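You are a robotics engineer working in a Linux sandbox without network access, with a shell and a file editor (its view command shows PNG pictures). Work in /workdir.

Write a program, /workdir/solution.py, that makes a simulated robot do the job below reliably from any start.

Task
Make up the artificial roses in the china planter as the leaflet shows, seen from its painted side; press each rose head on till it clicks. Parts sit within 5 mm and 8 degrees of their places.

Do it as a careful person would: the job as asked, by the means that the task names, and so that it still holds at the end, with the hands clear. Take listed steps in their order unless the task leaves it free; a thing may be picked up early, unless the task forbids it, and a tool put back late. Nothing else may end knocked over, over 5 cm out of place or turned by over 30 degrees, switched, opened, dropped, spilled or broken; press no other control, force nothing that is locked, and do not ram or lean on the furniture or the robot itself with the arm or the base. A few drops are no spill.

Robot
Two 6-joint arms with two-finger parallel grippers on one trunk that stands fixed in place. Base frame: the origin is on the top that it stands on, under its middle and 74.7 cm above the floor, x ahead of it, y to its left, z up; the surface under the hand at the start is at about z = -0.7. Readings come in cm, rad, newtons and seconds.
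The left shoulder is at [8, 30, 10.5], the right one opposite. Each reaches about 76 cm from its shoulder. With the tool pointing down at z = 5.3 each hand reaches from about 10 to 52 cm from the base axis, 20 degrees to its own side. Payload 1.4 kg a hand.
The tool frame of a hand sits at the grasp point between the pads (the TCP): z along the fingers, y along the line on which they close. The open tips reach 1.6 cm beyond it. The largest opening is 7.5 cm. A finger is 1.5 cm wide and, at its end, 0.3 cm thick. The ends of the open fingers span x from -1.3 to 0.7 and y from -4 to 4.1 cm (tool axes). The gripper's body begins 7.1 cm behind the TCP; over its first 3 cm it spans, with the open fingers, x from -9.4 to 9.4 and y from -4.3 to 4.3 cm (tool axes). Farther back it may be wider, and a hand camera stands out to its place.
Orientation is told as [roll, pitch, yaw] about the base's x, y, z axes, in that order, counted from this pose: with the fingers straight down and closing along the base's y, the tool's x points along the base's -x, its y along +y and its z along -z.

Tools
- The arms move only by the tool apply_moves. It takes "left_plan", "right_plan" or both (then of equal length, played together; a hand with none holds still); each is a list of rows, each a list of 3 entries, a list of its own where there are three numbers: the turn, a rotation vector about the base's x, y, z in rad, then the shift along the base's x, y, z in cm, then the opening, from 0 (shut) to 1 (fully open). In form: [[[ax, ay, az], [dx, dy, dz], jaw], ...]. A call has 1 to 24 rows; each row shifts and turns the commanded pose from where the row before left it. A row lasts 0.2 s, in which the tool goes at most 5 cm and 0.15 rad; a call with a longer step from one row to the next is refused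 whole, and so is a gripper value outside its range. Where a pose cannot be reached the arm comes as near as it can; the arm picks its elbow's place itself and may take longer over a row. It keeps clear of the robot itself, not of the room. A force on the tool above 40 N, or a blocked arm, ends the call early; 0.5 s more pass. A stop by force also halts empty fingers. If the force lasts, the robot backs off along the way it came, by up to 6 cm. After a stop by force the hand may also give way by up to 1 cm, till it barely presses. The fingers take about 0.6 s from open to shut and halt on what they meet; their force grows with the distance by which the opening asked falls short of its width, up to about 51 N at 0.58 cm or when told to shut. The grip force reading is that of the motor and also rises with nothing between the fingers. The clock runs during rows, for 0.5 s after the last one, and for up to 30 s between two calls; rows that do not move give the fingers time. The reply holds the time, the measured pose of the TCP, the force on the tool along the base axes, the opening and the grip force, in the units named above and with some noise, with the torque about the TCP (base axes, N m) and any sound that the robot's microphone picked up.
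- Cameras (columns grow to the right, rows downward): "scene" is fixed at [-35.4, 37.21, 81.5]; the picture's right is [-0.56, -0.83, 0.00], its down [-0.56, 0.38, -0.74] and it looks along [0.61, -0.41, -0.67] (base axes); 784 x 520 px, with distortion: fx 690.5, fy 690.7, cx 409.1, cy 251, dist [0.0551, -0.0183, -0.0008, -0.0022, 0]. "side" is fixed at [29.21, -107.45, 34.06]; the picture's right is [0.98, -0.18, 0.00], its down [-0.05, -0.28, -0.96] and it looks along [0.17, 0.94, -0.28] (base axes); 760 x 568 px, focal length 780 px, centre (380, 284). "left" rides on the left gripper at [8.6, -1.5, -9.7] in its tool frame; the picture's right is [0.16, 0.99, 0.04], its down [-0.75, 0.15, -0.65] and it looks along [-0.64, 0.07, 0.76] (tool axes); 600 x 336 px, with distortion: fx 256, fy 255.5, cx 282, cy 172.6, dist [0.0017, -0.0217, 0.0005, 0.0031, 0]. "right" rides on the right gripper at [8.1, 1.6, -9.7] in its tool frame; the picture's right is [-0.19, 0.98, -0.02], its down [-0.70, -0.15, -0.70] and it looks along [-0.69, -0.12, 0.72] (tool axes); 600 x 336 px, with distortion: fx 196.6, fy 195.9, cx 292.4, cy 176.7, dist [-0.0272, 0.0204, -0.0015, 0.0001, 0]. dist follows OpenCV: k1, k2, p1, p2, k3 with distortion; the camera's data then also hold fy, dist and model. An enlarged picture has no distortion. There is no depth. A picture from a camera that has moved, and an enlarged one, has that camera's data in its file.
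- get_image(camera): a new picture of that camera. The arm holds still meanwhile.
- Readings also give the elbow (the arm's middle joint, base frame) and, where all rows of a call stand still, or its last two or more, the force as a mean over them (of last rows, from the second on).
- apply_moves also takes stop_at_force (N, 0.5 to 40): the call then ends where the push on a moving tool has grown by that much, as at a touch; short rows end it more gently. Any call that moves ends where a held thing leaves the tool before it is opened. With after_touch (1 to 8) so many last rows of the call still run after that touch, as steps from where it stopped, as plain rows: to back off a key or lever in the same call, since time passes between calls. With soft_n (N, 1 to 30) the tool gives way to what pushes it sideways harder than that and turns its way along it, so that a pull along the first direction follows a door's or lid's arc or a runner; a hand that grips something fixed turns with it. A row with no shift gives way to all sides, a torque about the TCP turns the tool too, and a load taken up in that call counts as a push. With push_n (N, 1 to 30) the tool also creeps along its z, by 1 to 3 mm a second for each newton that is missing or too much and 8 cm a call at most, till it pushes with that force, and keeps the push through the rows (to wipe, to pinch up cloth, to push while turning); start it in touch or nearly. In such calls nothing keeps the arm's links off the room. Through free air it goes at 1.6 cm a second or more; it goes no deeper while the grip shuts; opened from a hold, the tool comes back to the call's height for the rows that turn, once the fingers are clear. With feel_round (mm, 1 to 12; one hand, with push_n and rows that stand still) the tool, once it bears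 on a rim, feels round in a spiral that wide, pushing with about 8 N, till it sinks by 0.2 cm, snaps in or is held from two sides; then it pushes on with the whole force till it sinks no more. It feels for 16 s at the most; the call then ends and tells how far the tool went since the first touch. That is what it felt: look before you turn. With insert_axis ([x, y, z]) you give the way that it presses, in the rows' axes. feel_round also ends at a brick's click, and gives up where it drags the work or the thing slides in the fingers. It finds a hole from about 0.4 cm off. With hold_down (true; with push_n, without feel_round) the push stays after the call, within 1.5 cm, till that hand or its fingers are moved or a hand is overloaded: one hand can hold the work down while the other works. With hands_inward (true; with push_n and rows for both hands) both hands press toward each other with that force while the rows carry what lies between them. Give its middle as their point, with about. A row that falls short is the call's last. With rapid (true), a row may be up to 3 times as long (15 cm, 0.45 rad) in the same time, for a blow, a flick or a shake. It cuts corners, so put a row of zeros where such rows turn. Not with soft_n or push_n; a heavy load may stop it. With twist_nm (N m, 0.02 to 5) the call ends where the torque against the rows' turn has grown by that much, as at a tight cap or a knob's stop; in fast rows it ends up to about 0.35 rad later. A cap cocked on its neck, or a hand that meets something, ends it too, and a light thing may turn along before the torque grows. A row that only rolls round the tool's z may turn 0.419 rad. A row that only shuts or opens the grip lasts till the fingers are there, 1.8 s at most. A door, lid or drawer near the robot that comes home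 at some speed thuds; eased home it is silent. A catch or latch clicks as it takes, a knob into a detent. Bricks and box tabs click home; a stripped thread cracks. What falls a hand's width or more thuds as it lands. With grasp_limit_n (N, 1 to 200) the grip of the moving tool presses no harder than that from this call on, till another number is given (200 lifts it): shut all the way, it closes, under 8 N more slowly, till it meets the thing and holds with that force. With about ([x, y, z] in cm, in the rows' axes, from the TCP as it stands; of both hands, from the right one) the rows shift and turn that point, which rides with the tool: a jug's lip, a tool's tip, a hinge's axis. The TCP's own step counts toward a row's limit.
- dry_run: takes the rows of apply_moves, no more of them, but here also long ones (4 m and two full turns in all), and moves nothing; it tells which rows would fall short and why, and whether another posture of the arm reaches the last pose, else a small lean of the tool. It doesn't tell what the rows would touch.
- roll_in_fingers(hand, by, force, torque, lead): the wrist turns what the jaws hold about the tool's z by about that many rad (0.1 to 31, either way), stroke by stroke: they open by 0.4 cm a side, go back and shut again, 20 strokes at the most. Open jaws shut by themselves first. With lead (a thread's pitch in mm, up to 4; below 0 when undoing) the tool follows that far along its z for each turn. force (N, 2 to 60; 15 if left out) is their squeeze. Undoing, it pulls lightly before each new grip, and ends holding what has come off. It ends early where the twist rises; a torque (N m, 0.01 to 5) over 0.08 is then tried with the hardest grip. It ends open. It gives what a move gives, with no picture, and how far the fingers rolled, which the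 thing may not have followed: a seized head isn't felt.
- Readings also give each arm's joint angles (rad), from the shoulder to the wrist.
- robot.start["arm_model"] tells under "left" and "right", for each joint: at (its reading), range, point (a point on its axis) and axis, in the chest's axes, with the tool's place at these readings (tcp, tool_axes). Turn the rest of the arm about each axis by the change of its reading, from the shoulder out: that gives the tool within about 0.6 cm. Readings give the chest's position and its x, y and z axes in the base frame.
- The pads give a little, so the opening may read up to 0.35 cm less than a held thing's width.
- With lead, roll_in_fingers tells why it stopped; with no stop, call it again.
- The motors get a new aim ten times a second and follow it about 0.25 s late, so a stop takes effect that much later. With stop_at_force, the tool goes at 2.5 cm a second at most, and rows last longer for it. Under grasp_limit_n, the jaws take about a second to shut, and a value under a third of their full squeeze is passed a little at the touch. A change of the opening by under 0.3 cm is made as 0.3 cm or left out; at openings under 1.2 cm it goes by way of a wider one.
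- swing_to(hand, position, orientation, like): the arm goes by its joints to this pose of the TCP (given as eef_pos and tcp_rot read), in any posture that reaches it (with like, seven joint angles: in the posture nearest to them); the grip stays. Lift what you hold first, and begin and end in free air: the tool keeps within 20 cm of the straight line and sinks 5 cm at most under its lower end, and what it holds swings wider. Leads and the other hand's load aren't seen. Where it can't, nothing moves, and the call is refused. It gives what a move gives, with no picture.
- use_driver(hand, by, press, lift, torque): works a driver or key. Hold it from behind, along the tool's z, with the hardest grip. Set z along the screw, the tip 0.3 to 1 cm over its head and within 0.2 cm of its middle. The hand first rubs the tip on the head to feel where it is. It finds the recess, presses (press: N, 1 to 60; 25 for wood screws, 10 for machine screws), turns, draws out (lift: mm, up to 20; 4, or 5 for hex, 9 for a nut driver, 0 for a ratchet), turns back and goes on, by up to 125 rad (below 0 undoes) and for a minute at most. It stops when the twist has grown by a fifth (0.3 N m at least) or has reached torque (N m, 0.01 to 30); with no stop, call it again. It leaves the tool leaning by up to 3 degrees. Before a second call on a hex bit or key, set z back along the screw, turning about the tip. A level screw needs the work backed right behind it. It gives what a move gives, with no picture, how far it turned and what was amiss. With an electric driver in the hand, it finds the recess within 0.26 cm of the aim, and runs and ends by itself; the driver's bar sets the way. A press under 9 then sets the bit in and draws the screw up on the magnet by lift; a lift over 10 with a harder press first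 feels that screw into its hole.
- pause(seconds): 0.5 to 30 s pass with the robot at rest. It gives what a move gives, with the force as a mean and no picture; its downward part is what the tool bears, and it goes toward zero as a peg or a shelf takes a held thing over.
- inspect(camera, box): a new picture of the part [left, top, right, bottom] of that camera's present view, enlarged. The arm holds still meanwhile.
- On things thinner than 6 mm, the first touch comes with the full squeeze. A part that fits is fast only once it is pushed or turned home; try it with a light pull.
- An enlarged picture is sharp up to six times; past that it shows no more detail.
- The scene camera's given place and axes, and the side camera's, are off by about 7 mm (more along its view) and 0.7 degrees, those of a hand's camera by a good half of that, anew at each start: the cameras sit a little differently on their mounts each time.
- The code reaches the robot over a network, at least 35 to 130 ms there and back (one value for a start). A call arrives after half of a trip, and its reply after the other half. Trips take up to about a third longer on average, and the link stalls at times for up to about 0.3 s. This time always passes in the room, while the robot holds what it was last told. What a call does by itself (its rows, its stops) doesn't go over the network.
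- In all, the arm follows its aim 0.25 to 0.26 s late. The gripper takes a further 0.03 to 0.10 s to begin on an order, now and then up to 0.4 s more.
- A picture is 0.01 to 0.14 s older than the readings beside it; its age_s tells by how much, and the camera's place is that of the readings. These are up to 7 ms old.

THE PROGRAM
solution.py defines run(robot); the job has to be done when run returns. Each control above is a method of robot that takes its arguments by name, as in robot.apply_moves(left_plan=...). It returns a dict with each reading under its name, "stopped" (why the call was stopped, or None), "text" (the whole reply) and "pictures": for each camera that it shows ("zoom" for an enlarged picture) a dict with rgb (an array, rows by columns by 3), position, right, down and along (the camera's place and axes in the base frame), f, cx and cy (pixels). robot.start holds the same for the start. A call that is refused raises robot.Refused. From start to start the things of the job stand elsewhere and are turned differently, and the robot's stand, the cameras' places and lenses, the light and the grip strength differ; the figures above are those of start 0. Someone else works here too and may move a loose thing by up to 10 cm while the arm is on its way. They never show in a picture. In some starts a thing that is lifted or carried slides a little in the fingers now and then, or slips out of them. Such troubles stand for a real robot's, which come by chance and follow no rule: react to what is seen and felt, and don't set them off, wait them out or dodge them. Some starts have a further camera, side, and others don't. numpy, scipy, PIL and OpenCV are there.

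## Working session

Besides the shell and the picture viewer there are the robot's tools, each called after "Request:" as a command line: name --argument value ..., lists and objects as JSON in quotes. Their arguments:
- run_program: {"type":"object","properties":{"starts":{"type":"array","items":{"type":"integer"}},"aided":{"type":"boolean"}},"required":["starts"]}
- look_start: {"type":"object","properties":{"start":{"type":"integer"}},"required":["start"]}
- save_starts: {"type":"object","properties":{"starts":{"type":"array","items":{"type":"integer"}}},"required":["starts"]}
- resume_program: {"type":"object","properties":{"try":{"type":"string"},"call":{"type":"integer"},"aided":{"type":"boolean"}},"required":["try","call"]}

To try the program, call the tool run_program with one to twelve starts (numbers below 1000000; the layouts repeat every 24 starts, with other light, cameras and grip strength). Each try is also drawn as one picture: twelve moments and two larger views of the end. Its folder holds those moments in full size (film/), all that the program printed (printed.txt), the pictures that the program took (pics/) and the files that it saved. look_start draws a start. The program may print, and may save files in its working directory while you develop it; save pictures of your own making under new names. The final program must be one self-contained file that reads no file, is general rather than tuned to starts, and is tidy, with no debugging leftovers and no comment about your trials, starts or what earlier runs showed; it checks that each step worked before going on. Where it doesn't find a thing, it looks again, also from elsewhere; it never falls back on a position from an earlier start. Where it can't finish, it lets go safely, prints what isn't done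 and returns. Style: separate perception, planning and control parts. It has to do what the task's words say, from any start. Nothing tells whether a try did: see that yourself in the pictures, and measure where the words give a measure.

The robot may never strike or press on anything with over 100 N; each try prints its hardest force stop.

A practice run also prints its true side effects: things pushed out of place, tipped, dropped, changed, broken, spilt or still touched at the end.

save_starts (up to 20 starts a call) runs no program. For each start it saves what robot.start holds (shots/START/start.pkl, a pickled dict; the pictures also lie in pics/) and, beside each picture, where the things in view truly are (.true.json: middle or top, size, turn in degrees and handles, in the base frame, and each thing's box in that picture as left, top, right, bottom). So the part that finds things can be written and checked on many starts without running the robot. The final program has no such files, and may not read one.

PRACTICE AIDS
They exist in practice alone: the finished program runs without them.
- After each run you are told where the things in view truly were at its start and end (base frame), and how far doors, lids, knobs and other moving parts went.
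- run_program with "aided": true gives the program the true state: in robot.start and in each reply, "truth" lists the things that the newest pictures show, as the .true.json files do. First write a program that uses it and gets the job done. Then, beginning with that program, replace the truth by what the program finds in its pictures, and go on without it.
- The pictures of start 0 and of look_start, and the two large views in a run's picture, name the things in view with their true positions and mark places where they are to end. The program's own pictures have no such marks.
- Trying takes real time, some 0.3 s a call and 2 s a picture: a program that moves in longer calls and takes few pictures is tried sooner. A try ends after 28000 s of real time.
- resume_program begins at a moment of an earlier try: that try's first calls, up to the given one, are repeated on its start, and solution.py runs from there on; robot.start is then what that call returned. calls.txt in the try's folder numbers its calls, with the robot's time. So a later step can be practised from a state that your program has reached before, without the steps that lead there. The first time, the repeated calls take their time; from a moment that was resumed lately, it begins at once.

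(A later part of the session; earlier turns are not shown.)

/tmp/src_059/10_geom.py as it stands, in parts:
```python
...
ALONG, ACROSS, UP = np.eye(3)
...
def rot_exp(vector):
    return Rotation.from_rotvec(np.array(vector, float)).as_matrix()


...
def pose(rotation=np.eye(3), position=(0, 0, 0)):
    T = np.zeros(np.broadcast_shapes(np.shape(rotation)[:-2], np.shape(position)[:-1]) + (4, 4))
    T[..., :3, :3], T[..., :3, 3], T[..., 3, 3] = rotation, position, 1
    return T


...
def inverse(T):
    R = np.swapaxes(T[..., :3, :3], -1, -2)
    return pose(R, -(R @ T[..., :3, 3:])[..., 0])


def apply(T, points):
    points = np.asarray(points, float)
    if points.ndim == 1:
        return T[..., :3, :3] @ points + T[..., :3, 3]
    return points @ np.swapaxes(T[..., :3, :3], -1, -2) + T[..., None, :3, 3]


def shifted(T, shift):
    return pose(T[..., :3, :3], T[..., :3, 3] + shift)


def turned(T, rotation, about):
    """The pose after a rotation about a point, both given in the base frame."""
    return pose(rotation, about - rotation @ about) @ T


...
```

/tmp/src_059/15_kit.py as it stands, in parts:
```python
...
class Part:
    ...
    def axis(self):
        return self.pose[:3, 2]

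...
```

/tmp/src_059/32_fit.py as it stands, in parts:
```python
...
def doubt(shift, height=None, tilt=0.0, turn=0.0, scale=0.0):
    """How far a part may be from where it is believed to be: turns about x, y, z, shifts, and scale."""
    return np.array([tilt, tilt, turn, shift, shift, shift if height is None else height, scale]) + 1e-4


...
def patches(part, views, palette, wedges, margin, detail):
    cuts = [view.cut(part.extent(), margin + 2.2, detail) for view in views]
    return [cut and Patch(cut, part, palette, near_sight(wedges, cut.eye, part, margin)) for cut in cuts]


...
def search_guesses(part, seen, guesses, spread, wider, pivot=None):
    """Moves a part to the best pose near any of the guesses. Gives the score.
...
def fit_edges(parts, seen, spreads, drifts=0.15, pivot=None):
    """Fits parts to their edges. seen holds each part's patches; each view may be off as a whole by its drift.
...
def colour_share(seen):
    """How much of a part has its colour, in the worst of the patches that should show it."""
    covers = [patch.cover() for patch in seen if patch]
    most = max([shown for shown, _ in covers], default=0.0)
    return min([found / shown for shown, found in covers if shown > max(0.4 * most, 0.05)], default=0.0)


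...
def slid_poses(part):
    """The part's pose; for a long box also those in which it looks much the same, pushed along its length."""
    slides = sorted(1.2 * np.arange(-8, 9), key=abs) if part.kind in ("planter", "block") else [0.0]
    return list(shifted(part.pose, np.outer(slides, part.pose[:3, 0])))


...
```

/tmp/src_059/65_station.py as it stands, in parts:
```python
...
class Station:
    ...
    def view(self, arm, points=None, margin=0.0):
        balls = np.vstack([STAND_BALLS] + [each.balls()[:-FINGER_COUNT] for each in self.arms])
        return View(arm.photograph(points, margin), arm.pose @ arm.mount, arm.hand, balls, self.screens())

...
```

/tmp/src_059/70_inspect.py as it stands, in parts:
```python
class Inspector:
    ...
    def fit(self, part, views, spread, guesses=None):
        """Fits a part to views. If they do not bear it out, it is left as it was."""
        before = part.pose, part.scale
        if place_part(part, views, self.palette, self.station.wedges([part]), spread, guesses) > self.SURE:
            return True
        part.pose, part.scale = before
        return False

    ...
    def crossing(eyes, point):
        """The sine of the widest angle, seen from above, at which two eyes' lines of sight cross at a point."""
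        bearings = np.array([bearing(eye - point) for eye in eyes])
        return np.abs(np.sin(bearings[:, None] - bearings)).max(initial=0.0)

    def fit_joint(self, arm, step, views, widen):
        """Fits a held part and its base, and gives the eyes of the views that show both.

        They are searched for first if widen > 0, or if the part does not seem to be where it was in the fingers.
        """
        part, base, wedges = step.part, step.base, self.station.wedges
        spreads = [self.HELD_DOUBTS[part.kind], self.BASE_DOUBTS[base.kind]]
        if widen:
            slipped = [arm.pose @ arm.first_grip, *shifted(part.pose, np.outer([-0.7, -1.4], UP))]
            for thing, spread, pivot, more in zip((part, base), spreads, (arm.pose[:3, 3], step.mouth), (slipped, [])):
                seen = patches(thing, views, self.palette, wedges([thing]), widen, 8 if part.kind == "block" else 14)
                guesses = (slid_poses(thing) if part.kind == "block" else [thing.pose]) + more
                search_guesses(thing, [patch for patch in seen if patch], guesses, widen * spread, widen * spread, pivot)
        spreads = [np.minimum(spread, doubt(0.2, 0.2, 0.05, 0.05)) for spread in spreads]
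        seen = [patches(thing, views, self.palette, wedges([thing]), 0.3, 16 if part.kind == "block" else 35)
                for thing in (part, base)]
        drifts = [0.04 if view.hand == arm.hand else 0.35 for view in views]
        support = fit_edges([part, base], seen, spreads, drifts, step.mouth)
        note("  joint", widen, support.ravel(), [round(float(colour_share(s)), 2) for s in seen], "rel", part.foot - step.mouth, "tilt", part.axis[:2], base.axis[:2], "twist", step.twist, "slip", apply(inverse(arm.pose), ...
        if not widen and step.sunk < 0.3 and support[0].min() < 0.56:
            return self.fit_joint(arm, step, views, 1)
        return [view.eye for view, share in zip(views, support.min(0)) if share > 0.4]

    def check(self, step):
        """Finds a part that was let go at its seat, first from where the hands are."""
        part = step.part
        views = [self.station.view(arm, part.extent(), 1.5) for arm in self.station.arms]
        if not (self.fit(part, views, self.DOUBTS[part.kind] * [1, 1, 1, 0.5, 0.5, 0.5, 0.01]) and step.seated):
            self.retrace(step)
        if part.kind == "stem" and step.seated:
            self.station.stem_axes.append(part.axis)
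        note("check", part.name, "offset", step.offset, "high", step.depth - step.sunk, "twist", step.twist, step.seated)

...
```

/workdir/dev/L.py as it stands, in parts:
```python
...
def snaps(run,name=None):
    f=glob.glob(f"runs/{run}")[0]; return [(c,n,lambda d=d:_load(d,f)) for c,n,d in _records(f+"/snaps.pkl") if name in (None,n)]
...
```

```bash
cd /workdir && python3 - <<'E'
import sys; sys.path.insert(0,'dev')
s=open('src/70_inspect.py').read()
a=s.index('    def fit_joint(self'); b=s.index('    def check(self')
new='''    def search_joint(self, arm, step, views, widen):
        """Searches for a held part and its base; the part may have slid down or swung round in the fingers."""
        part, base, fingers = step.part, step.base, arm.pose[:3, 3]
        slipped = [arm.pose @ arm.first_grip, *shifted(part.pose, np.outer([-0.7, -1.4], UP))]
        if widen > 1 and part.kind != "block":
            slipped += [turned(guess, rot_exp(swing * arm.pose[:3, 1]), fingers)
                        for guess in (part.pose, slipped[1]) for swing in (-0.45, 0.45)]
        for thing, spread, pivot, more in ((part, self.HELD_DOUBTS[part.kind], fingers, slipped),
                                           (base, self.BASE_DOUBTS[base.kind], step.mouth, [])):
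            detail, guesses = (8, slid_poses(thing)) if part.kind == "block" else (14, [thing.pose])
            seen = list(filter(None, patches(thing, views, self.palette, self.station.wedges([thing]), widen, detail)))
            search_guesses(thing, seen, guesses + more, widen * spread, widen * spread, pivot)

    def fit_joint(self, arm, step, views, least):
        """Fits a held part and its base, and gives the eyes of the views that show both.

        They are searched for first if least > 0, and ever more widely while the views bear the part out poorly.
        """
        part, base, wedges = step.part, step.base, self.station.wedges
        spreads = np.minimum([self.HELD_DOUBTS[part.kind], self.BASE_DOUBTS[base.kind]], doubt(0.2, 0.2, 0.05, 0.05))
        drifts = [0.04 if view.hand == arm.hand else 0.35 for view in views]
        before, detail, fits = (part.pose, base.pose), 16 if part.kind == "block" else 35, []
        for widen in range(least, max(least, 2) + 1):
            part.pose, base.pose = before
            if widen:
                self.search_joint(arm, step, views, widen)
            seen = [patches(thing, views, self.palette, wedges([thing]), 0.3, detail) for thing in (part, base)]
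            support = fit_edges([part, base], seen, spreads, drifts, step.mouth)
            note("  joint", widen, support.ravel(), [round(float(colour_share(s)), 2) for s in seen], "rel", part.foot - step.mouth, "tilt", part.axis[:2], base.axis[:2], "twist", step.twist, "slip", apply(inverse(arm.pose), part.foot) - arm.grip[:3, 3], "cross", self.crossing([v.eye for v in views], step.mouth))
            fits.append((support.mean() + 0.2 * colour_share(seen[0]) - 0.03 * widen, support, part.pose, base.pose))
            if step.sunk > 0.3 and not widen or np.sort(support[0])[-2] > 0.62:
                break
        _, support, part.pose, base.pose = max(fits, key=lambda fit: fit[0])
        return [view.eye for view, share in zip(views, support.min(0)) if share > 0.4]

'''
open('src/70_inspect.py','w').write(s[:a]+new+s[b:])
E
cat > dev/lowjoint.py <<'E'
exec(open('dev/L.py').read())
LOW={'056_start222': [832], '056_start224': [510,520,524, 529, 672, 677, 768, 868], '056_start225': [648], '056_start226': [413, 438, 581, 650, 653, 700, 777], '056_start227': [373, 566, 612, 883], '056_start228': [338, 548, 700], '056_start229': [791, 800, 804, 929], '056_start231': [582, 794, 803], '056_start232': [651, 658], '059_start233': [417, 468, 518, 570, 639, 694, 722, 745, 820], '059_start234': [544, 589, 618, 677], '059_start235': [492], '059_start236': [487, 709, 747], '059_start237': [316, 386, 543], '059_start238': [341], '059_start239': [546, 613, 620, 622, 627, 635, 647, 650, 657, 836, 864], '059_start240': [325], '059_start241': [518, 563, 639, 795, 817], '059_start242': [541, 566], '059_start243': [413]}
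N=[]
def note(*a): N.append(a)
for run,calls in list(LOW.items())[int(sys.argv[1])::2]:
    done=set()
    for c,n,get in snaps(run,'fit_joint'):
        if c not in calls or c in done: continue
        done.add(c); I,arm,step,views,widen=get(); N.clear(); t=time.time()
        I.fit_joint(arm,step,views,widen)
        rel=step.part.foot-step.mouth
        print(run[-3:],c,step.part.kind,' | '.join(('*' if np.allclose(a[5],rel) else '')+f"{a[1]} {' '.join(f'{100*x:.0f}' for x in a[2])} c{100*a[3][0]:.0f} {' '.join(f'{x:.1f}' for x in a[5])}" for a in N),f'{time.time()-t:.1f}s',flush=True)
E
(python3 dev/lowjoint.py 0 > /tmp/a0 & python3 dev/lowjoint.py 1 > /tmp/a1; wait); sort /tmp/a0 /tmp/a1
```

```text
222 832 rose *0 64 87 88 82 c79 -0.1 0.1 0.4 0.1s
224 510 leaf *1 84 64 86 83 c42 0.7 0.3 3.0 1.1s
224 520 leaf *0 84 69 73 86 c60 0.2 -0.1 0.5 0.1s
224 524 leaf 0 79 59 68 83 c60 0.2 -0.1 0.5 | *1 77 83 89 88 c71 -0.8 0.0 0.5 0.8s
224 529 leaf 0 71 55 83 86 c52 0.2 0.0 0.3 | *1 76 81 91 88 c57 -1.0 0.2 0.5 0.9s
224 672 rose *1 87 63 85 85 c99 -0.2 0.5 2.1 0.5s
224 677 rose 0 78 58 79 81 c74 -0.1 0.1 0.3 | *1 84 62 79 81 c80 -0.1 0.1 0.3 0.5s
224 768 rose 1 88 22 73 90 c71 1.3 1.0 2.5 | 2 88 27 76 90 c68 -1.0 1.8 2.7 1.3s
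224 868 rose 1 86 51 65 84 c90 0.2 -0.4 2.8 | 2 82 39 67 84 c92 0.2 -0.4 2.9 1.5s
225 648 rose *0 62 86 84 90 c85 -0.0 -0.0 0.5 0.1s
226 413 stem *0 0 0 90 94 c100 0.1 0.1 -6.4 0.1s
226 438 stem 0 61 88 83 87 c78 0.0 -0.0 0.3 | *1 77 86 81 88 c78 -0.0 -0.1 0.1 0.4s
226 581 leaf *0 78 0 88 0 c67 0.2 0.0 -5.6 0.0s
226 650 rose 0 59 85 87 81 c31 -0.3 0.2 0.4 | 1 59 85 87 84 c29 -0.3 0.2 0.4 | 2 46 86 87 81 c56 -0.3 0.1 0.3 1.5s
226 653 rose 0 59 85 87 84 c30 0.0 0.0 0.5 | 1 59 88 87 84 c28 0.0 0.0 0.5 | 2 59 83 87 84 c29 0.0 0.0 0.5 1.2s
226 700 rose 0 61 57 79 85 c96 -0.1 0.1 0.3 | 1 61 62 79 82 c93 -0.2 0.1 0.3 | 2 61 62 79 82 c93 -0.2 0.1 0.3 1.4s
226 777 rose *1 83 81 89 89 c99 0.3 -0.3 2.6 0.6s
227 373 stem *0 60 82 83 89 c99 0.1 -0.0 -6.2 0.2s
227 566 leaf 0 83 60 89 88 c73 -0.2 -0.0 0.5 | *1 90 77 88 81 c82 -0.2 -0.0 0.5 0.8s
227 612 leaf *0 0 82 0 85 c74 0.1 0.0 -5.5 0.0s
227 883 rose *1 86 64 83 76 c98 0.3 -0.3 2.5 0.5s
228 338 stem *0 0 84 89 89 c100 0.1 0.1 -5.8 0.1s
228 548 leaf *0 0 76 0 90 c78 0.1 0.1 -5.3 0.0s
228 700 rose 0 81 27 51 54 c83 0.0 -0.0 0.6 | *1 89 79 85 88 c98 -0.0 -0.0 -0.0 0.4s
229 791 rose 0 56 86 86 81 c95 -0.1 -0.1 0.3 | 1 52 88 92 76 c94 -0.1 -0.1 0.3 | 2 57 88 86 73 c94 -0.1 -0.1 0.3 1.1s
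229 800 rose 0 56 82 89 81 c93 -0.1 -0.1 0.3 | 1 56 79 89 81 c95 -0.1 -0.1 0.3 | 2 59 83 89 75 c96 -0.1 -0.1 0.3 1.4s
229 804 rose 0 59 77 86 80 c94 -0.1 -0.1 0.3 | 1 63 79 78 69 c97 -0.1 -0.1 0.3 0.6s
229 929 rose 0 52 70 91 89 c47 -0.0 0.1 0.3 | 1 57 70 88 89 c51 -0.0 0.1 0.3 | 2 57 78 80 89 c55 -0.0 0.1 0.3 1.5s
231 582 stem *0 0 67 88 91 c99 0.2 0.1 -6.3 0.1s
231 794 rose *1 83 71 88 73 c77 0.2 -0.2 2.3 0.4s
231 803 rose 0 61 88 77 86 c63 0.0 0.0 0.5 | 1 68 88 80 86 c56 -0.0 0.0 0.6 0.7s
232 651 rose *1 87 60 85 86 c90 0.0 -0.4 2.7 | 2 88 60 85 86 c93 0.0 -0.5 2.7 0.9s
232 658 rose 0 61 87 86 84 c92 -0.1 0.1 0.4 | 1 54 87 86 84 c95 -0.1 0.1 0.4 | 2 54 87 86 84 c95 -0.1 0.1 0.4 1.2s
233 417 stem 1 60 91 30 87 c85 -0.1 0.6 3.0 | 2 53 91 85 23 c85 -0.7 1.1 2.8 0.9s
233 468 stem *0 62 0 76 76 c96 -0.2 0.2 -6.4 0.1s
233 518 stem *0 56 73 87 91 c100 0.1 -0.1 -6.6 0.1s
233 570 leaf *0 0 74 0 88 c85 0.1 -0.0 -5.8 0.0s
233 639 leaf *0 0 84 0 88 c62 0.0 -0.0 -5.9 0.1s
233 694 leaf *1 59 85 84 80 c55 -1.0 -0.3 2.5 | 2 57 85 84 81 c55 -1.0 -0.3 2.5 1.7s
233 722 leaf *0 0 64 0 88 c82 -0.0 -0.0 -5.9 0.1s
233 745 leaf *0 0 72 0 88 c70 0.2 0.0 -5.8 0.0s
233 820 rose 1 80 54 72 89 c79 -0.4 -0.1 1.7 | 2 80 51 75 89 c77 -0.4 -0.1 1.7 1.0s
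234 544 leaf *0 76 0 86 0 c94 0.2 0.0 -5.7 0.1s
234 589 leaf *0 70 58 0 80 c89 0.0 0.0 -5.8 0.1s
234 618 rose 0 61 81 85 81 c100 0.0 0.0 0.4 | 1 61 81 85 81 c100 0.0 0.0 0.4 | 2 61 81 85 81 c99 0.0 0.0 0.4 1.3s
234 677 rose 0 61 83 85 76 c97 -0.1 0.0 0.3 | 1 64 82 85 77 c98 -0.1 0.1 0.3 0.4s
235 492 leaf *0 76 50 91 0 c88 0.0 -0.1 -5.1 0.1s
236 487 stem *0 75 0 92 93 c100 -0.0 0.1 -6.0 0.1s
236 709 rose 1 27 49 81 82 c89 0.6 -0.3 2.0 | 2 0 70 83 79 c90 0.6 -0.0 1.9 1.6s
236 747 rose *1 87 55 81 93 c100 -0.2 -0.1 2.6 | 2 87 62 81 93 c100 -0.2 -0.0 2.6 1.7s
237 316 stem *0 76 0 93 90 c100 -0.1 0.1 -6.1 0.1s
237 386 stem 0 55 88 89 90 c87 -0.1 -0.1 0.4 | *1 73 90 89 90 c88 -0.1 -0.1 0.4 0.4s
237 543 leaf *0 0 80 0 88 c96 0.1 0.0 -5.4 0.1s
238 341 stem *0 74 0 87 80 c100 -0.1 0.0 -6.2 0.1s
239 546 leaf *0 60 36 90 0 c72 -0.1 0.0 -5.0 0.1s
239 613 leaf 0 40 32 82 84 c23 0.1 0.1 0.5 | 1 49 43 77 86 c39 0.3 0.5 -1.4 | *2 87 90 86 85 c76 -1.0 0.2 0.4 1.5s
239 620 leaf 0 53 26 88 89 c34 -0.1 -0.3 0.7 | 1 59 20 88 87 c27 -0.7 -0.3 2.3 | *2 70 77 88 90 c95 -1.3 -0.3 2.3 1.5s
239 622 leaf 0 54 28 34 89 81 89 c10 -0.1 -0.3 0.7 | 1 49 40 52 86 67 90 c9 0.4 -0.5 0.6 | *2 83 85 78 86 88 90 c63 -1.3 -0.3 2.3 2.2s
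239 627 leaf 0 29 28 90 90 c16 0.0 -0.0 0.4 | 1 44 60 85 84 c17 0.4 -0.2 -1.3 | *2 82 91 91 90 c78 -0.9 0.0 0.4 1.5s
239 635 leaf 0 52 29 88 89 c16 -0.2 0.2 0.6 | *1 71 78 85 89 c19 0.3 -0.1 2.0 0.6s
239 647 leaf 0 28 55 90 72 c15 0.3 -0.0 0.5 | 1 43 52 73 86 c27 0.3 0.3 -0.8 | *2 85 92 90 90 c77 -1.5 0.4 0.5 1.5s
239 650 leaf 0 43 46 13 83 72 82 c17 0.3 0.3 0.4 | 1 55 32 43 80 79 83 c17 -0.5 0.2 -1.4 | *2 91 91 88 90 82 85 c62 -1.5 0.4 0.3 2.2s
239 657 leaf 0 36 51 88 90 c23 0.2 -0.3 0.5 | 1 74 51 79 90 c40 -1.9 0.2 1.0 | *2 90 87 86 90 c63 -2.0 0.2 1.0 1.5s
239 836 leaf *0 61 86 89 83 c83 -0.0 -0.1 -5.1 0.1s
239 864 rose 0 64 33 66 62 c100 -0.1 0.1 0.8 | *1 79 71 82 89 c68 -0.0 0.1 0.0 0.4s
240 325 stem *0 78 0 93 74 c100 -0.1 0.2 -6.1 0.1s
241 518 stem *0 84 0 92 79 c100 0.0 -0.1 -6.0 0.1s
241 563 stem *0 56 73 79 94 c100 0.2 0.0 -6.1 0.1s
241 639 leaf *0 0 67 0 88 c90 0.0 -0.1 -5.7 0.1s
241 795 leaf *0 53 72 0 88 c90 -0.1 0.0 -5.5 0.1s
241 817 rose *1 80 56 76 82 c63 -0.1 -0.1 2.7 | 2 80 50 74 77 c72 -0.1 -0.1 2.6 1.0s
242 541 leaf *0 55 38 74 88 c12 -0.1 0.0 -5.0 0.1s
242 566 leaf *0 0 67 0 91 c69 0.1 0.1 -5.0 0.0s
243 413 stem *0 75 0 94 83 c100 0.1 -0.0 -6.4 0.1s
```

```bash
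cd /workdir && cat src/00_head.py src/10_geom.py src/12_body.py
```

```text
"""Makes up the rose planter kit: block, stems, leaves and rose heads, in the leaflet's order.

Both arms are calibrated on the leaflet, which also gives the order of the colours. The hand
cameras then survey the table. Each part is fitted by one hand while the other one watches.
"""
import contextlib
import functools
import math

import cv2
import numpy as np
from scipy import ndimage
from scipy.optimize import linear_sum_assignment
from scipy.sparse.csgraph import dijkstra
from scipy.spatial import ConvexHull
from scipy.spatial.distance import cdist
from scipy.spatial.transform import Rotation

RANDOM = np.random.default_rng(1)


class Trouble(Exception):
    """A step did not go as planned; the caller looks again and tries anew."""


class Dropped(Trouble):
    """A part has slipped out of the fingers."""


# =============================================================================================
# Geometry and kinematics (cm, rad; a pose is a 4 x 4 matrix in the base frame)
# =============================================================================================

ALONG, ACROSS, UP = np.eye(3)
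TOOL_DOWN = np.diag([-1.0, 1.0, -1.0])
SIDE = {"left": 1.0, "right": -1.0}
SHOULDER_OUT, UPPER_ARM, FOREARM, FOREARM_BEND = 2.0, 26.40, 25.224, 0.2412
WRIST_LINK, HAND_LENGTH, HAND_CRANK = 7.40, 16.65, 4.40
JOINT_LOW = np.array([-2.58, -1.535, 0.45, -1.535, -1.535, -2.059])
JOINT_HIGH = np.array([2.58, 2.059, 3.054, 1.535, 1.535, 2.059])
FULL_OPENING = 7.5


def unit(v):
    v = np.asarray(v, float)
    return v / np.maximum(np.linalg.norm(v, axis=-1, keepdims=True), 1e-12)


def length(v):
    return np.sqrt(np.einsum("...i,...i", v, v))


def wrap(angle, period=2 * math.pi):
    return (angle + period / 2) % period - period / 2


def heading(angle):
    return np.stack([np.cos(angle), np.sin(angle), np.zeros(np.shape(angle))], -1)


def bearing(v):
    return np.arctan2(v[..., 1], v[..., 0])


def angle_between(a, b):
    return np.arccos(np.clip((unit(a) * unit(b)).sum(-1), -1, 1))


def grid(*axes):
    """Every combination of the given values, one to a row."""
    return np.stack(np.meshgrid(*axes, indexing="ij"), -1).reshape(-1, len(axes))


def rot_axis(axis, angle):
    i, j = (axis + 1) % 3, (axis + 2) % 3
    R = np.zeros(np.shape(angle) + (3, 3))
    R[..., axis, axis] = 1
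    R[..., i, i] = R[..., j, j] = np.cos(angle)
    R[..., j, i] = np.sin(angle)
    R[..., i, j] = -R[..., j, i]
    return R


def rot_x(angle):
    return rot_axis(0, angle)


def rot_y(angle):
    return rot_axis(1, angle)


def rot_z(angle):
    return rot_axis(2, angle)


def rot_exp(vector):
    return Rotation.from_rotvec(np.array(vector, float)).as_matrix()


def rot_log(matrix):
    return Rotation.from_matrix(matrix).as_rotvec()


def rot_between(a, b):
    """The smallest rotation that turns direction a into direction b."""
    return rot_exp(unit(np.cross(a, b) + [1e-9, 0, 0]) * angle_between(a, b)[..., None])


def pose(rotation=np.eye(3), position=(0, 0, 0)):
    T = np.zeros(np.broadcast_shapes(np.shape(rotation)[:-2], np.shape(position)[:-1]) + (4, 4))
    T[..., :3, :3], T[..., :3, 3], T[..., 3, 3] = rotation, position, 1
    return T


def small_pose(six):
    return pose(rot_exp(six[..., :3]), six[..., 3:6])


def inverse(T):
    R = np.swapaxes(T[..., :3, :3], -1, -2)
    return pose(R, -(R @ T[..., :3, 3:])[..., 0])


def apply(T, points):
    points = np.asarray(points, float)
    if points.ndim == 1:
        return T[..., :3, :3] @ points + T[..., :3, 3]
    return points @ np.swapaxes(T[..., :3, :3], -1, -2) + T[..., None, :3, 3]


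def shifted(T, shift):
    return pose(T[..., :3, :3], T[..., :3, 3] + shift)


def turned(T, rotation, about):
    """The pose after a rotation about a point, both given in the base frame."""
    return pose(rotation, about - rotation @ about) @ T


def tool_rotation(azimuth, tilt):
    """Fingers leaning by tilt from straight down toward azimuth, closing on a level line."""
    return rot_z(azimuth) @ rot_y(-tilt) @ TOOL_DOWN


def wrist_centre(T):
    return apply(T, (-HAND_CRANK, 0, -HAND_LENGTH))


class Chain:
    """An arm's links. Offsets are what its joint angles have more than the motors' readings."""

    def __init__(self, base, offsets=0.0):
        self.base, self.foot, self.offsets = base, base[:3, 3], offsets
        self.low, self.high = JOINT_LOW + offsets, JOINT_HIGH + offsets

    def links(self, q):
        """Poses after each of the six joints, and last that of the tool."""
        q = np.moveaxis(np.asarray(q, float), -1, 0)
        steps = (pose(rot_y(q[1]), (SHOULDER_OUT, 0, 0)), pose(rot_y(q[2] - FOREARM_BEND), (0, 0, UPPER_ARM)),
                 pose(rot_y(q[3] + FOREARM_BEND), (0, 0, FOREARM)), pose(rot_x(q[4]), (0, 0, WRIST_LINK)),
                 pose(rot_z(q[5])), pose(position=(HAND_CRANK, 0, HAND_LENGTH)))
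        links = [self.base @ pose(rot_z(q[0]))]
        for step in steps:
            links.append(links[-1] @ step)
        return links

    def forward(self, q):
        return self.links(q)[-1]

    def solve(self, T):
        """Joint angles for tool poses, and the angle that is left to the nearest limit (below 0: out of reach)."""
        T = inverse(self.base) @ T
        wrist = wrist_centre(T)
        q1 = bearing(wrist)
        M = rot_z(-q1) @ T[..., :3, :3]
        pitch = np.arctan2(M[..., 0, 2], M[..., 2, 2]) % (2 * math.pi)
        out = length(wrist[..., :2]) - SHOULDER_OUT - WRIST_LINK * np.sin(pitch)
        up = wrist[..., 2] - WRIST_LINK * np.cos(pitch)
        c = np.clip((out * out + up * up - UPPER_ARM ** 2 - FOREARM ** 2) / (2 * UPPER_ARM * FOREARM), -1, 1)
        bend = np.arccos(c)
        q2 = np.arctan2(out, up) - np.arctan2(FOREARM * np.sin(bend), UPPER_ARM + FOREARM * c)
        q3 = bend + FOREARM_BEND
        q = np.stack([q1, q2, q3, pitch - q2 - q3, -np.arcsin(np.clip(M[..., 1, 2], -1, 1)),
                      np.arctan2(M[..., 1, 0], M[..., 1, 1])], -1)
        room = np.minimum(q - self.low, self.high - q).min(-1)
        return q, np.minimum(room, (length(wrist[..., :2]) - 6) / 30)

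    def is_usual(self, q, room):
        """Whether postures are those that the arm takes by itself for their poses, with room to its limits."""
        solved, left = self.solve(self.forward(q))
        return (np.abs(solved - q).max(-1) < 1e-3) & (left > room)


MOTORS = {hand: Chain(pose(position=(6.0, 30.0 * side, 10.5))) for hand, side in SIDE.items()}
JOINT_AXIS = (2, 1, 1, 1, 0, 2)
LINK_MASSES = ((1, (0, 0, 13), 1.3), (2, (-1, 0, 13), 1.0), (3, (0, 0, 4), 0.45),
               (4, (0, 0, 3), 0.4), (5, (1, 0, 9), 0.6))          # link, centre, kg
JOINT_FLEX = np.array([0, 0.75, 1.0, 4.2, 8.5, 0]) / 1000         # rad per N m
JOINT_SAG = np.array([0, 1.0, 0, 0.7, 1.0, 2.0]) / 1000           # play taken up by weight
JOINT_PLAY = np.array([1.9, 0.4, 0.01, 0.3, 0.8, 0.6]) / 1000     # play taken up by motion


def jacobian(links, point):
    """Rows: the point's shift, then the turn, for each joint's unit step."""
    axes = np.array([links[j][:3, JOINT_AXIS[j]] for j in range(6)])
    arms = point - np.array([links[j][:3, 3] for j in range(6)])
    return np.vstack([np.cross(axes, arms).T, axes.T])


def sag(q):
    """How far the links hang off the motors' angles under their own weight."""
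    links = MOTORS["left"].links(q)
    torque = np.zeros(6)
    for link, centre, mass in LINK_MASSES:
        torque[:link + 1] -= 0.0981 * mass * jacobian(links, apply(links[link], centre))[2, :link + 1]
    return JOINT_FLEX * torque + JOINT_SAG * np.tanh(torque / 0.03)


# ---- The robot's shape: balls (x, y, z, radius) on its links, and the fingers as wedges ----

UPPER_ARM_BALLS = np.linspace([0, 0, 0, 4.8], [0, 0, 26.4, 4.8], 6)
FOREARM_BALLS = np.linspace([-5.8, 0, 1.4, 4.8], [0, 0, 25.2, 4.5], 6)
WRIST_BALLS = np.array([[-7, 0, 7.4, 5.2], [0, 0, 3.5, 4.0]])
PALM_BALLS = np.vstack([np.linspace([-4.4, 0, -17, 3.8], [-4.4, 0, -10, 3.8], 3), [[-8.3, 0, -9.8, 2.1]],
                        grid([-8, -4.4, -0.8], [-2.9, 0, 2.9], [-6.9], [2.2])])
FINGER_BALLS = np.array([[0.4, 0.1, 1.3, 0.32], [-0.4, 0.1, 1.3, 0.32], [0.3, 0.2, 0.4, 0.42],
                         [-1.2, 0.2, 0.4, 0.42], [0.1, 0.4, -0.9, 0.6], [-1.2, 0.4, -0.9, 0.6],
                         [-2.4, 0.4, -0.9, 0.6], [-0.1, 0.7, -2.4, 0.85], [-2, 0.7, -2.4, 0.85],
                         [-3.8, 0.7, -2.4, 0.85], [-0.5, 1.3, -4.2, 1.4], [-3, 1.3, -4.2, 1.4],
                         [-5.6, 1.3, -4.4, 1.4], [-1, 1.5, -6, 1.7], [-4.4, 1.5, -6, 1.7], [-8, 1.5, -6, 1.7]])
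FINGER_SIDES = [[0, -1, 0, 0.1], [1, 0, 0, 0.85], [-1, 0, 1, 2.4]]         # inside: n . p <= d
FINGER_WEDGES = np.array([FINGER_SIDES + [[0, 0, 1, 1.75], [0, 0, -1, 1.6], [0, 1, 0.19, 0.7]],
                          FINGER_SIDES + [[0, 0, 1, -1.6], [0, 0, -1, 7.0], [0, 1, 0.46, 0.3]]])
MAST = ((5.0, 6.0), (3.9, 9.5), (2.5, 99.0))                                # radius, top
STAND_BALLS = np.vstack([np.linspace([0, 0, 10, 2.5], [0, 0, 70, 2.5], 16), [[0, 0, 3, 6.5]],
                         grid([6], [-30, 30], [3, 8], [5]), grid([6], [-37, -23, 23, 37], [0], [4.5])])


def arm_balls(links, opening, mount):
    """Centres and radii of the balls that cover an arm; those of the two fingers come last."""
    camera = np.r_[apply(mount, (0, 0, -1.1)), 2.0]
    stalk = np.linspace([0, 0.5 * camera[1], -12.3, 1.2], camera - [1.8, 0, 0.4, 0.8], 4)
    finger = FINGER_BALLS + [0, opening / 2, 0, 0]
    groups = ((1, UPPER_ARM_BALLS), (2, FOREARM_BALLS), (3, WRIST_BALLS),
              (6, np.vstack([PALM_BALLS, camera, stalk, finger, finger * [1, -1, 1, 1]])))
    return (np.concatenate([apply(links[link], balls[:, :3]) for link, balls in groups], -2),
            np.concatenate([balls[:, 3] for _, balls in groups]))


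def finger_wedges(tool, opening):
    """Bounding planes of both fingers, in the frame in which the tool's pose is given."""
    wedges = []
    for side in (1, -1):
        normals = (FINGER_WEDGES[..., :3] * [1, side, 1]) @ tool[:3, :3].T
        reach = FINGER_WEDGES[..., 3] + normals @ apply(tool, (0, side * opening / 2, 0))
        wedges.extend(np.concatenate([normals, reach[..., None]], -1))
    return wedges


def solid_wedge(solid, margin=0.0):
    place, half, _ = solid
    normals = np.vstack([place[:3, :3].T, -place[:3, :3].T])
    return np.c_[normals, np.tile(half, 2) + margin + normals @ place[:3, 3]]


def first_hit(eyes, rays, balls=None, wedges=()):
    """How far each unit ray gets from its eye before it meets a ball or a wedge."""
    eyes, reach = np.atleast_2d(eyes), np.full(len(rays), np.inf)
    if balls is not None and len(balls):
        along = rays @ balls[:, :3].T - (rays * eyes).sum(1, keepdims=True)
        inside = balls[:, 3] ** 2 - cdist(eyes, balls[:, :3], "sqeuclidean") + along ** 2
        entry = along - np.sqrt(np.maximum(inside, 0))
        reach = np.where((inside > 0) & (entry > 1.5), entry, np.inf).min(1)
    for planes in wedges:
        rate = planes[:, :3] @ rays.T + 1e-12
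        crossing = (planes[:, 3:] - planes[:, :3] @ eyes.T) / rate
        entry, leave = np.where(rate < 0, crossing, 0).max(0), np.where(rate > 0, crossing, np.inf).min(0)
        reach = np.where(entry < leave, np.minimum(reach, entry), reach)
    return reach
```

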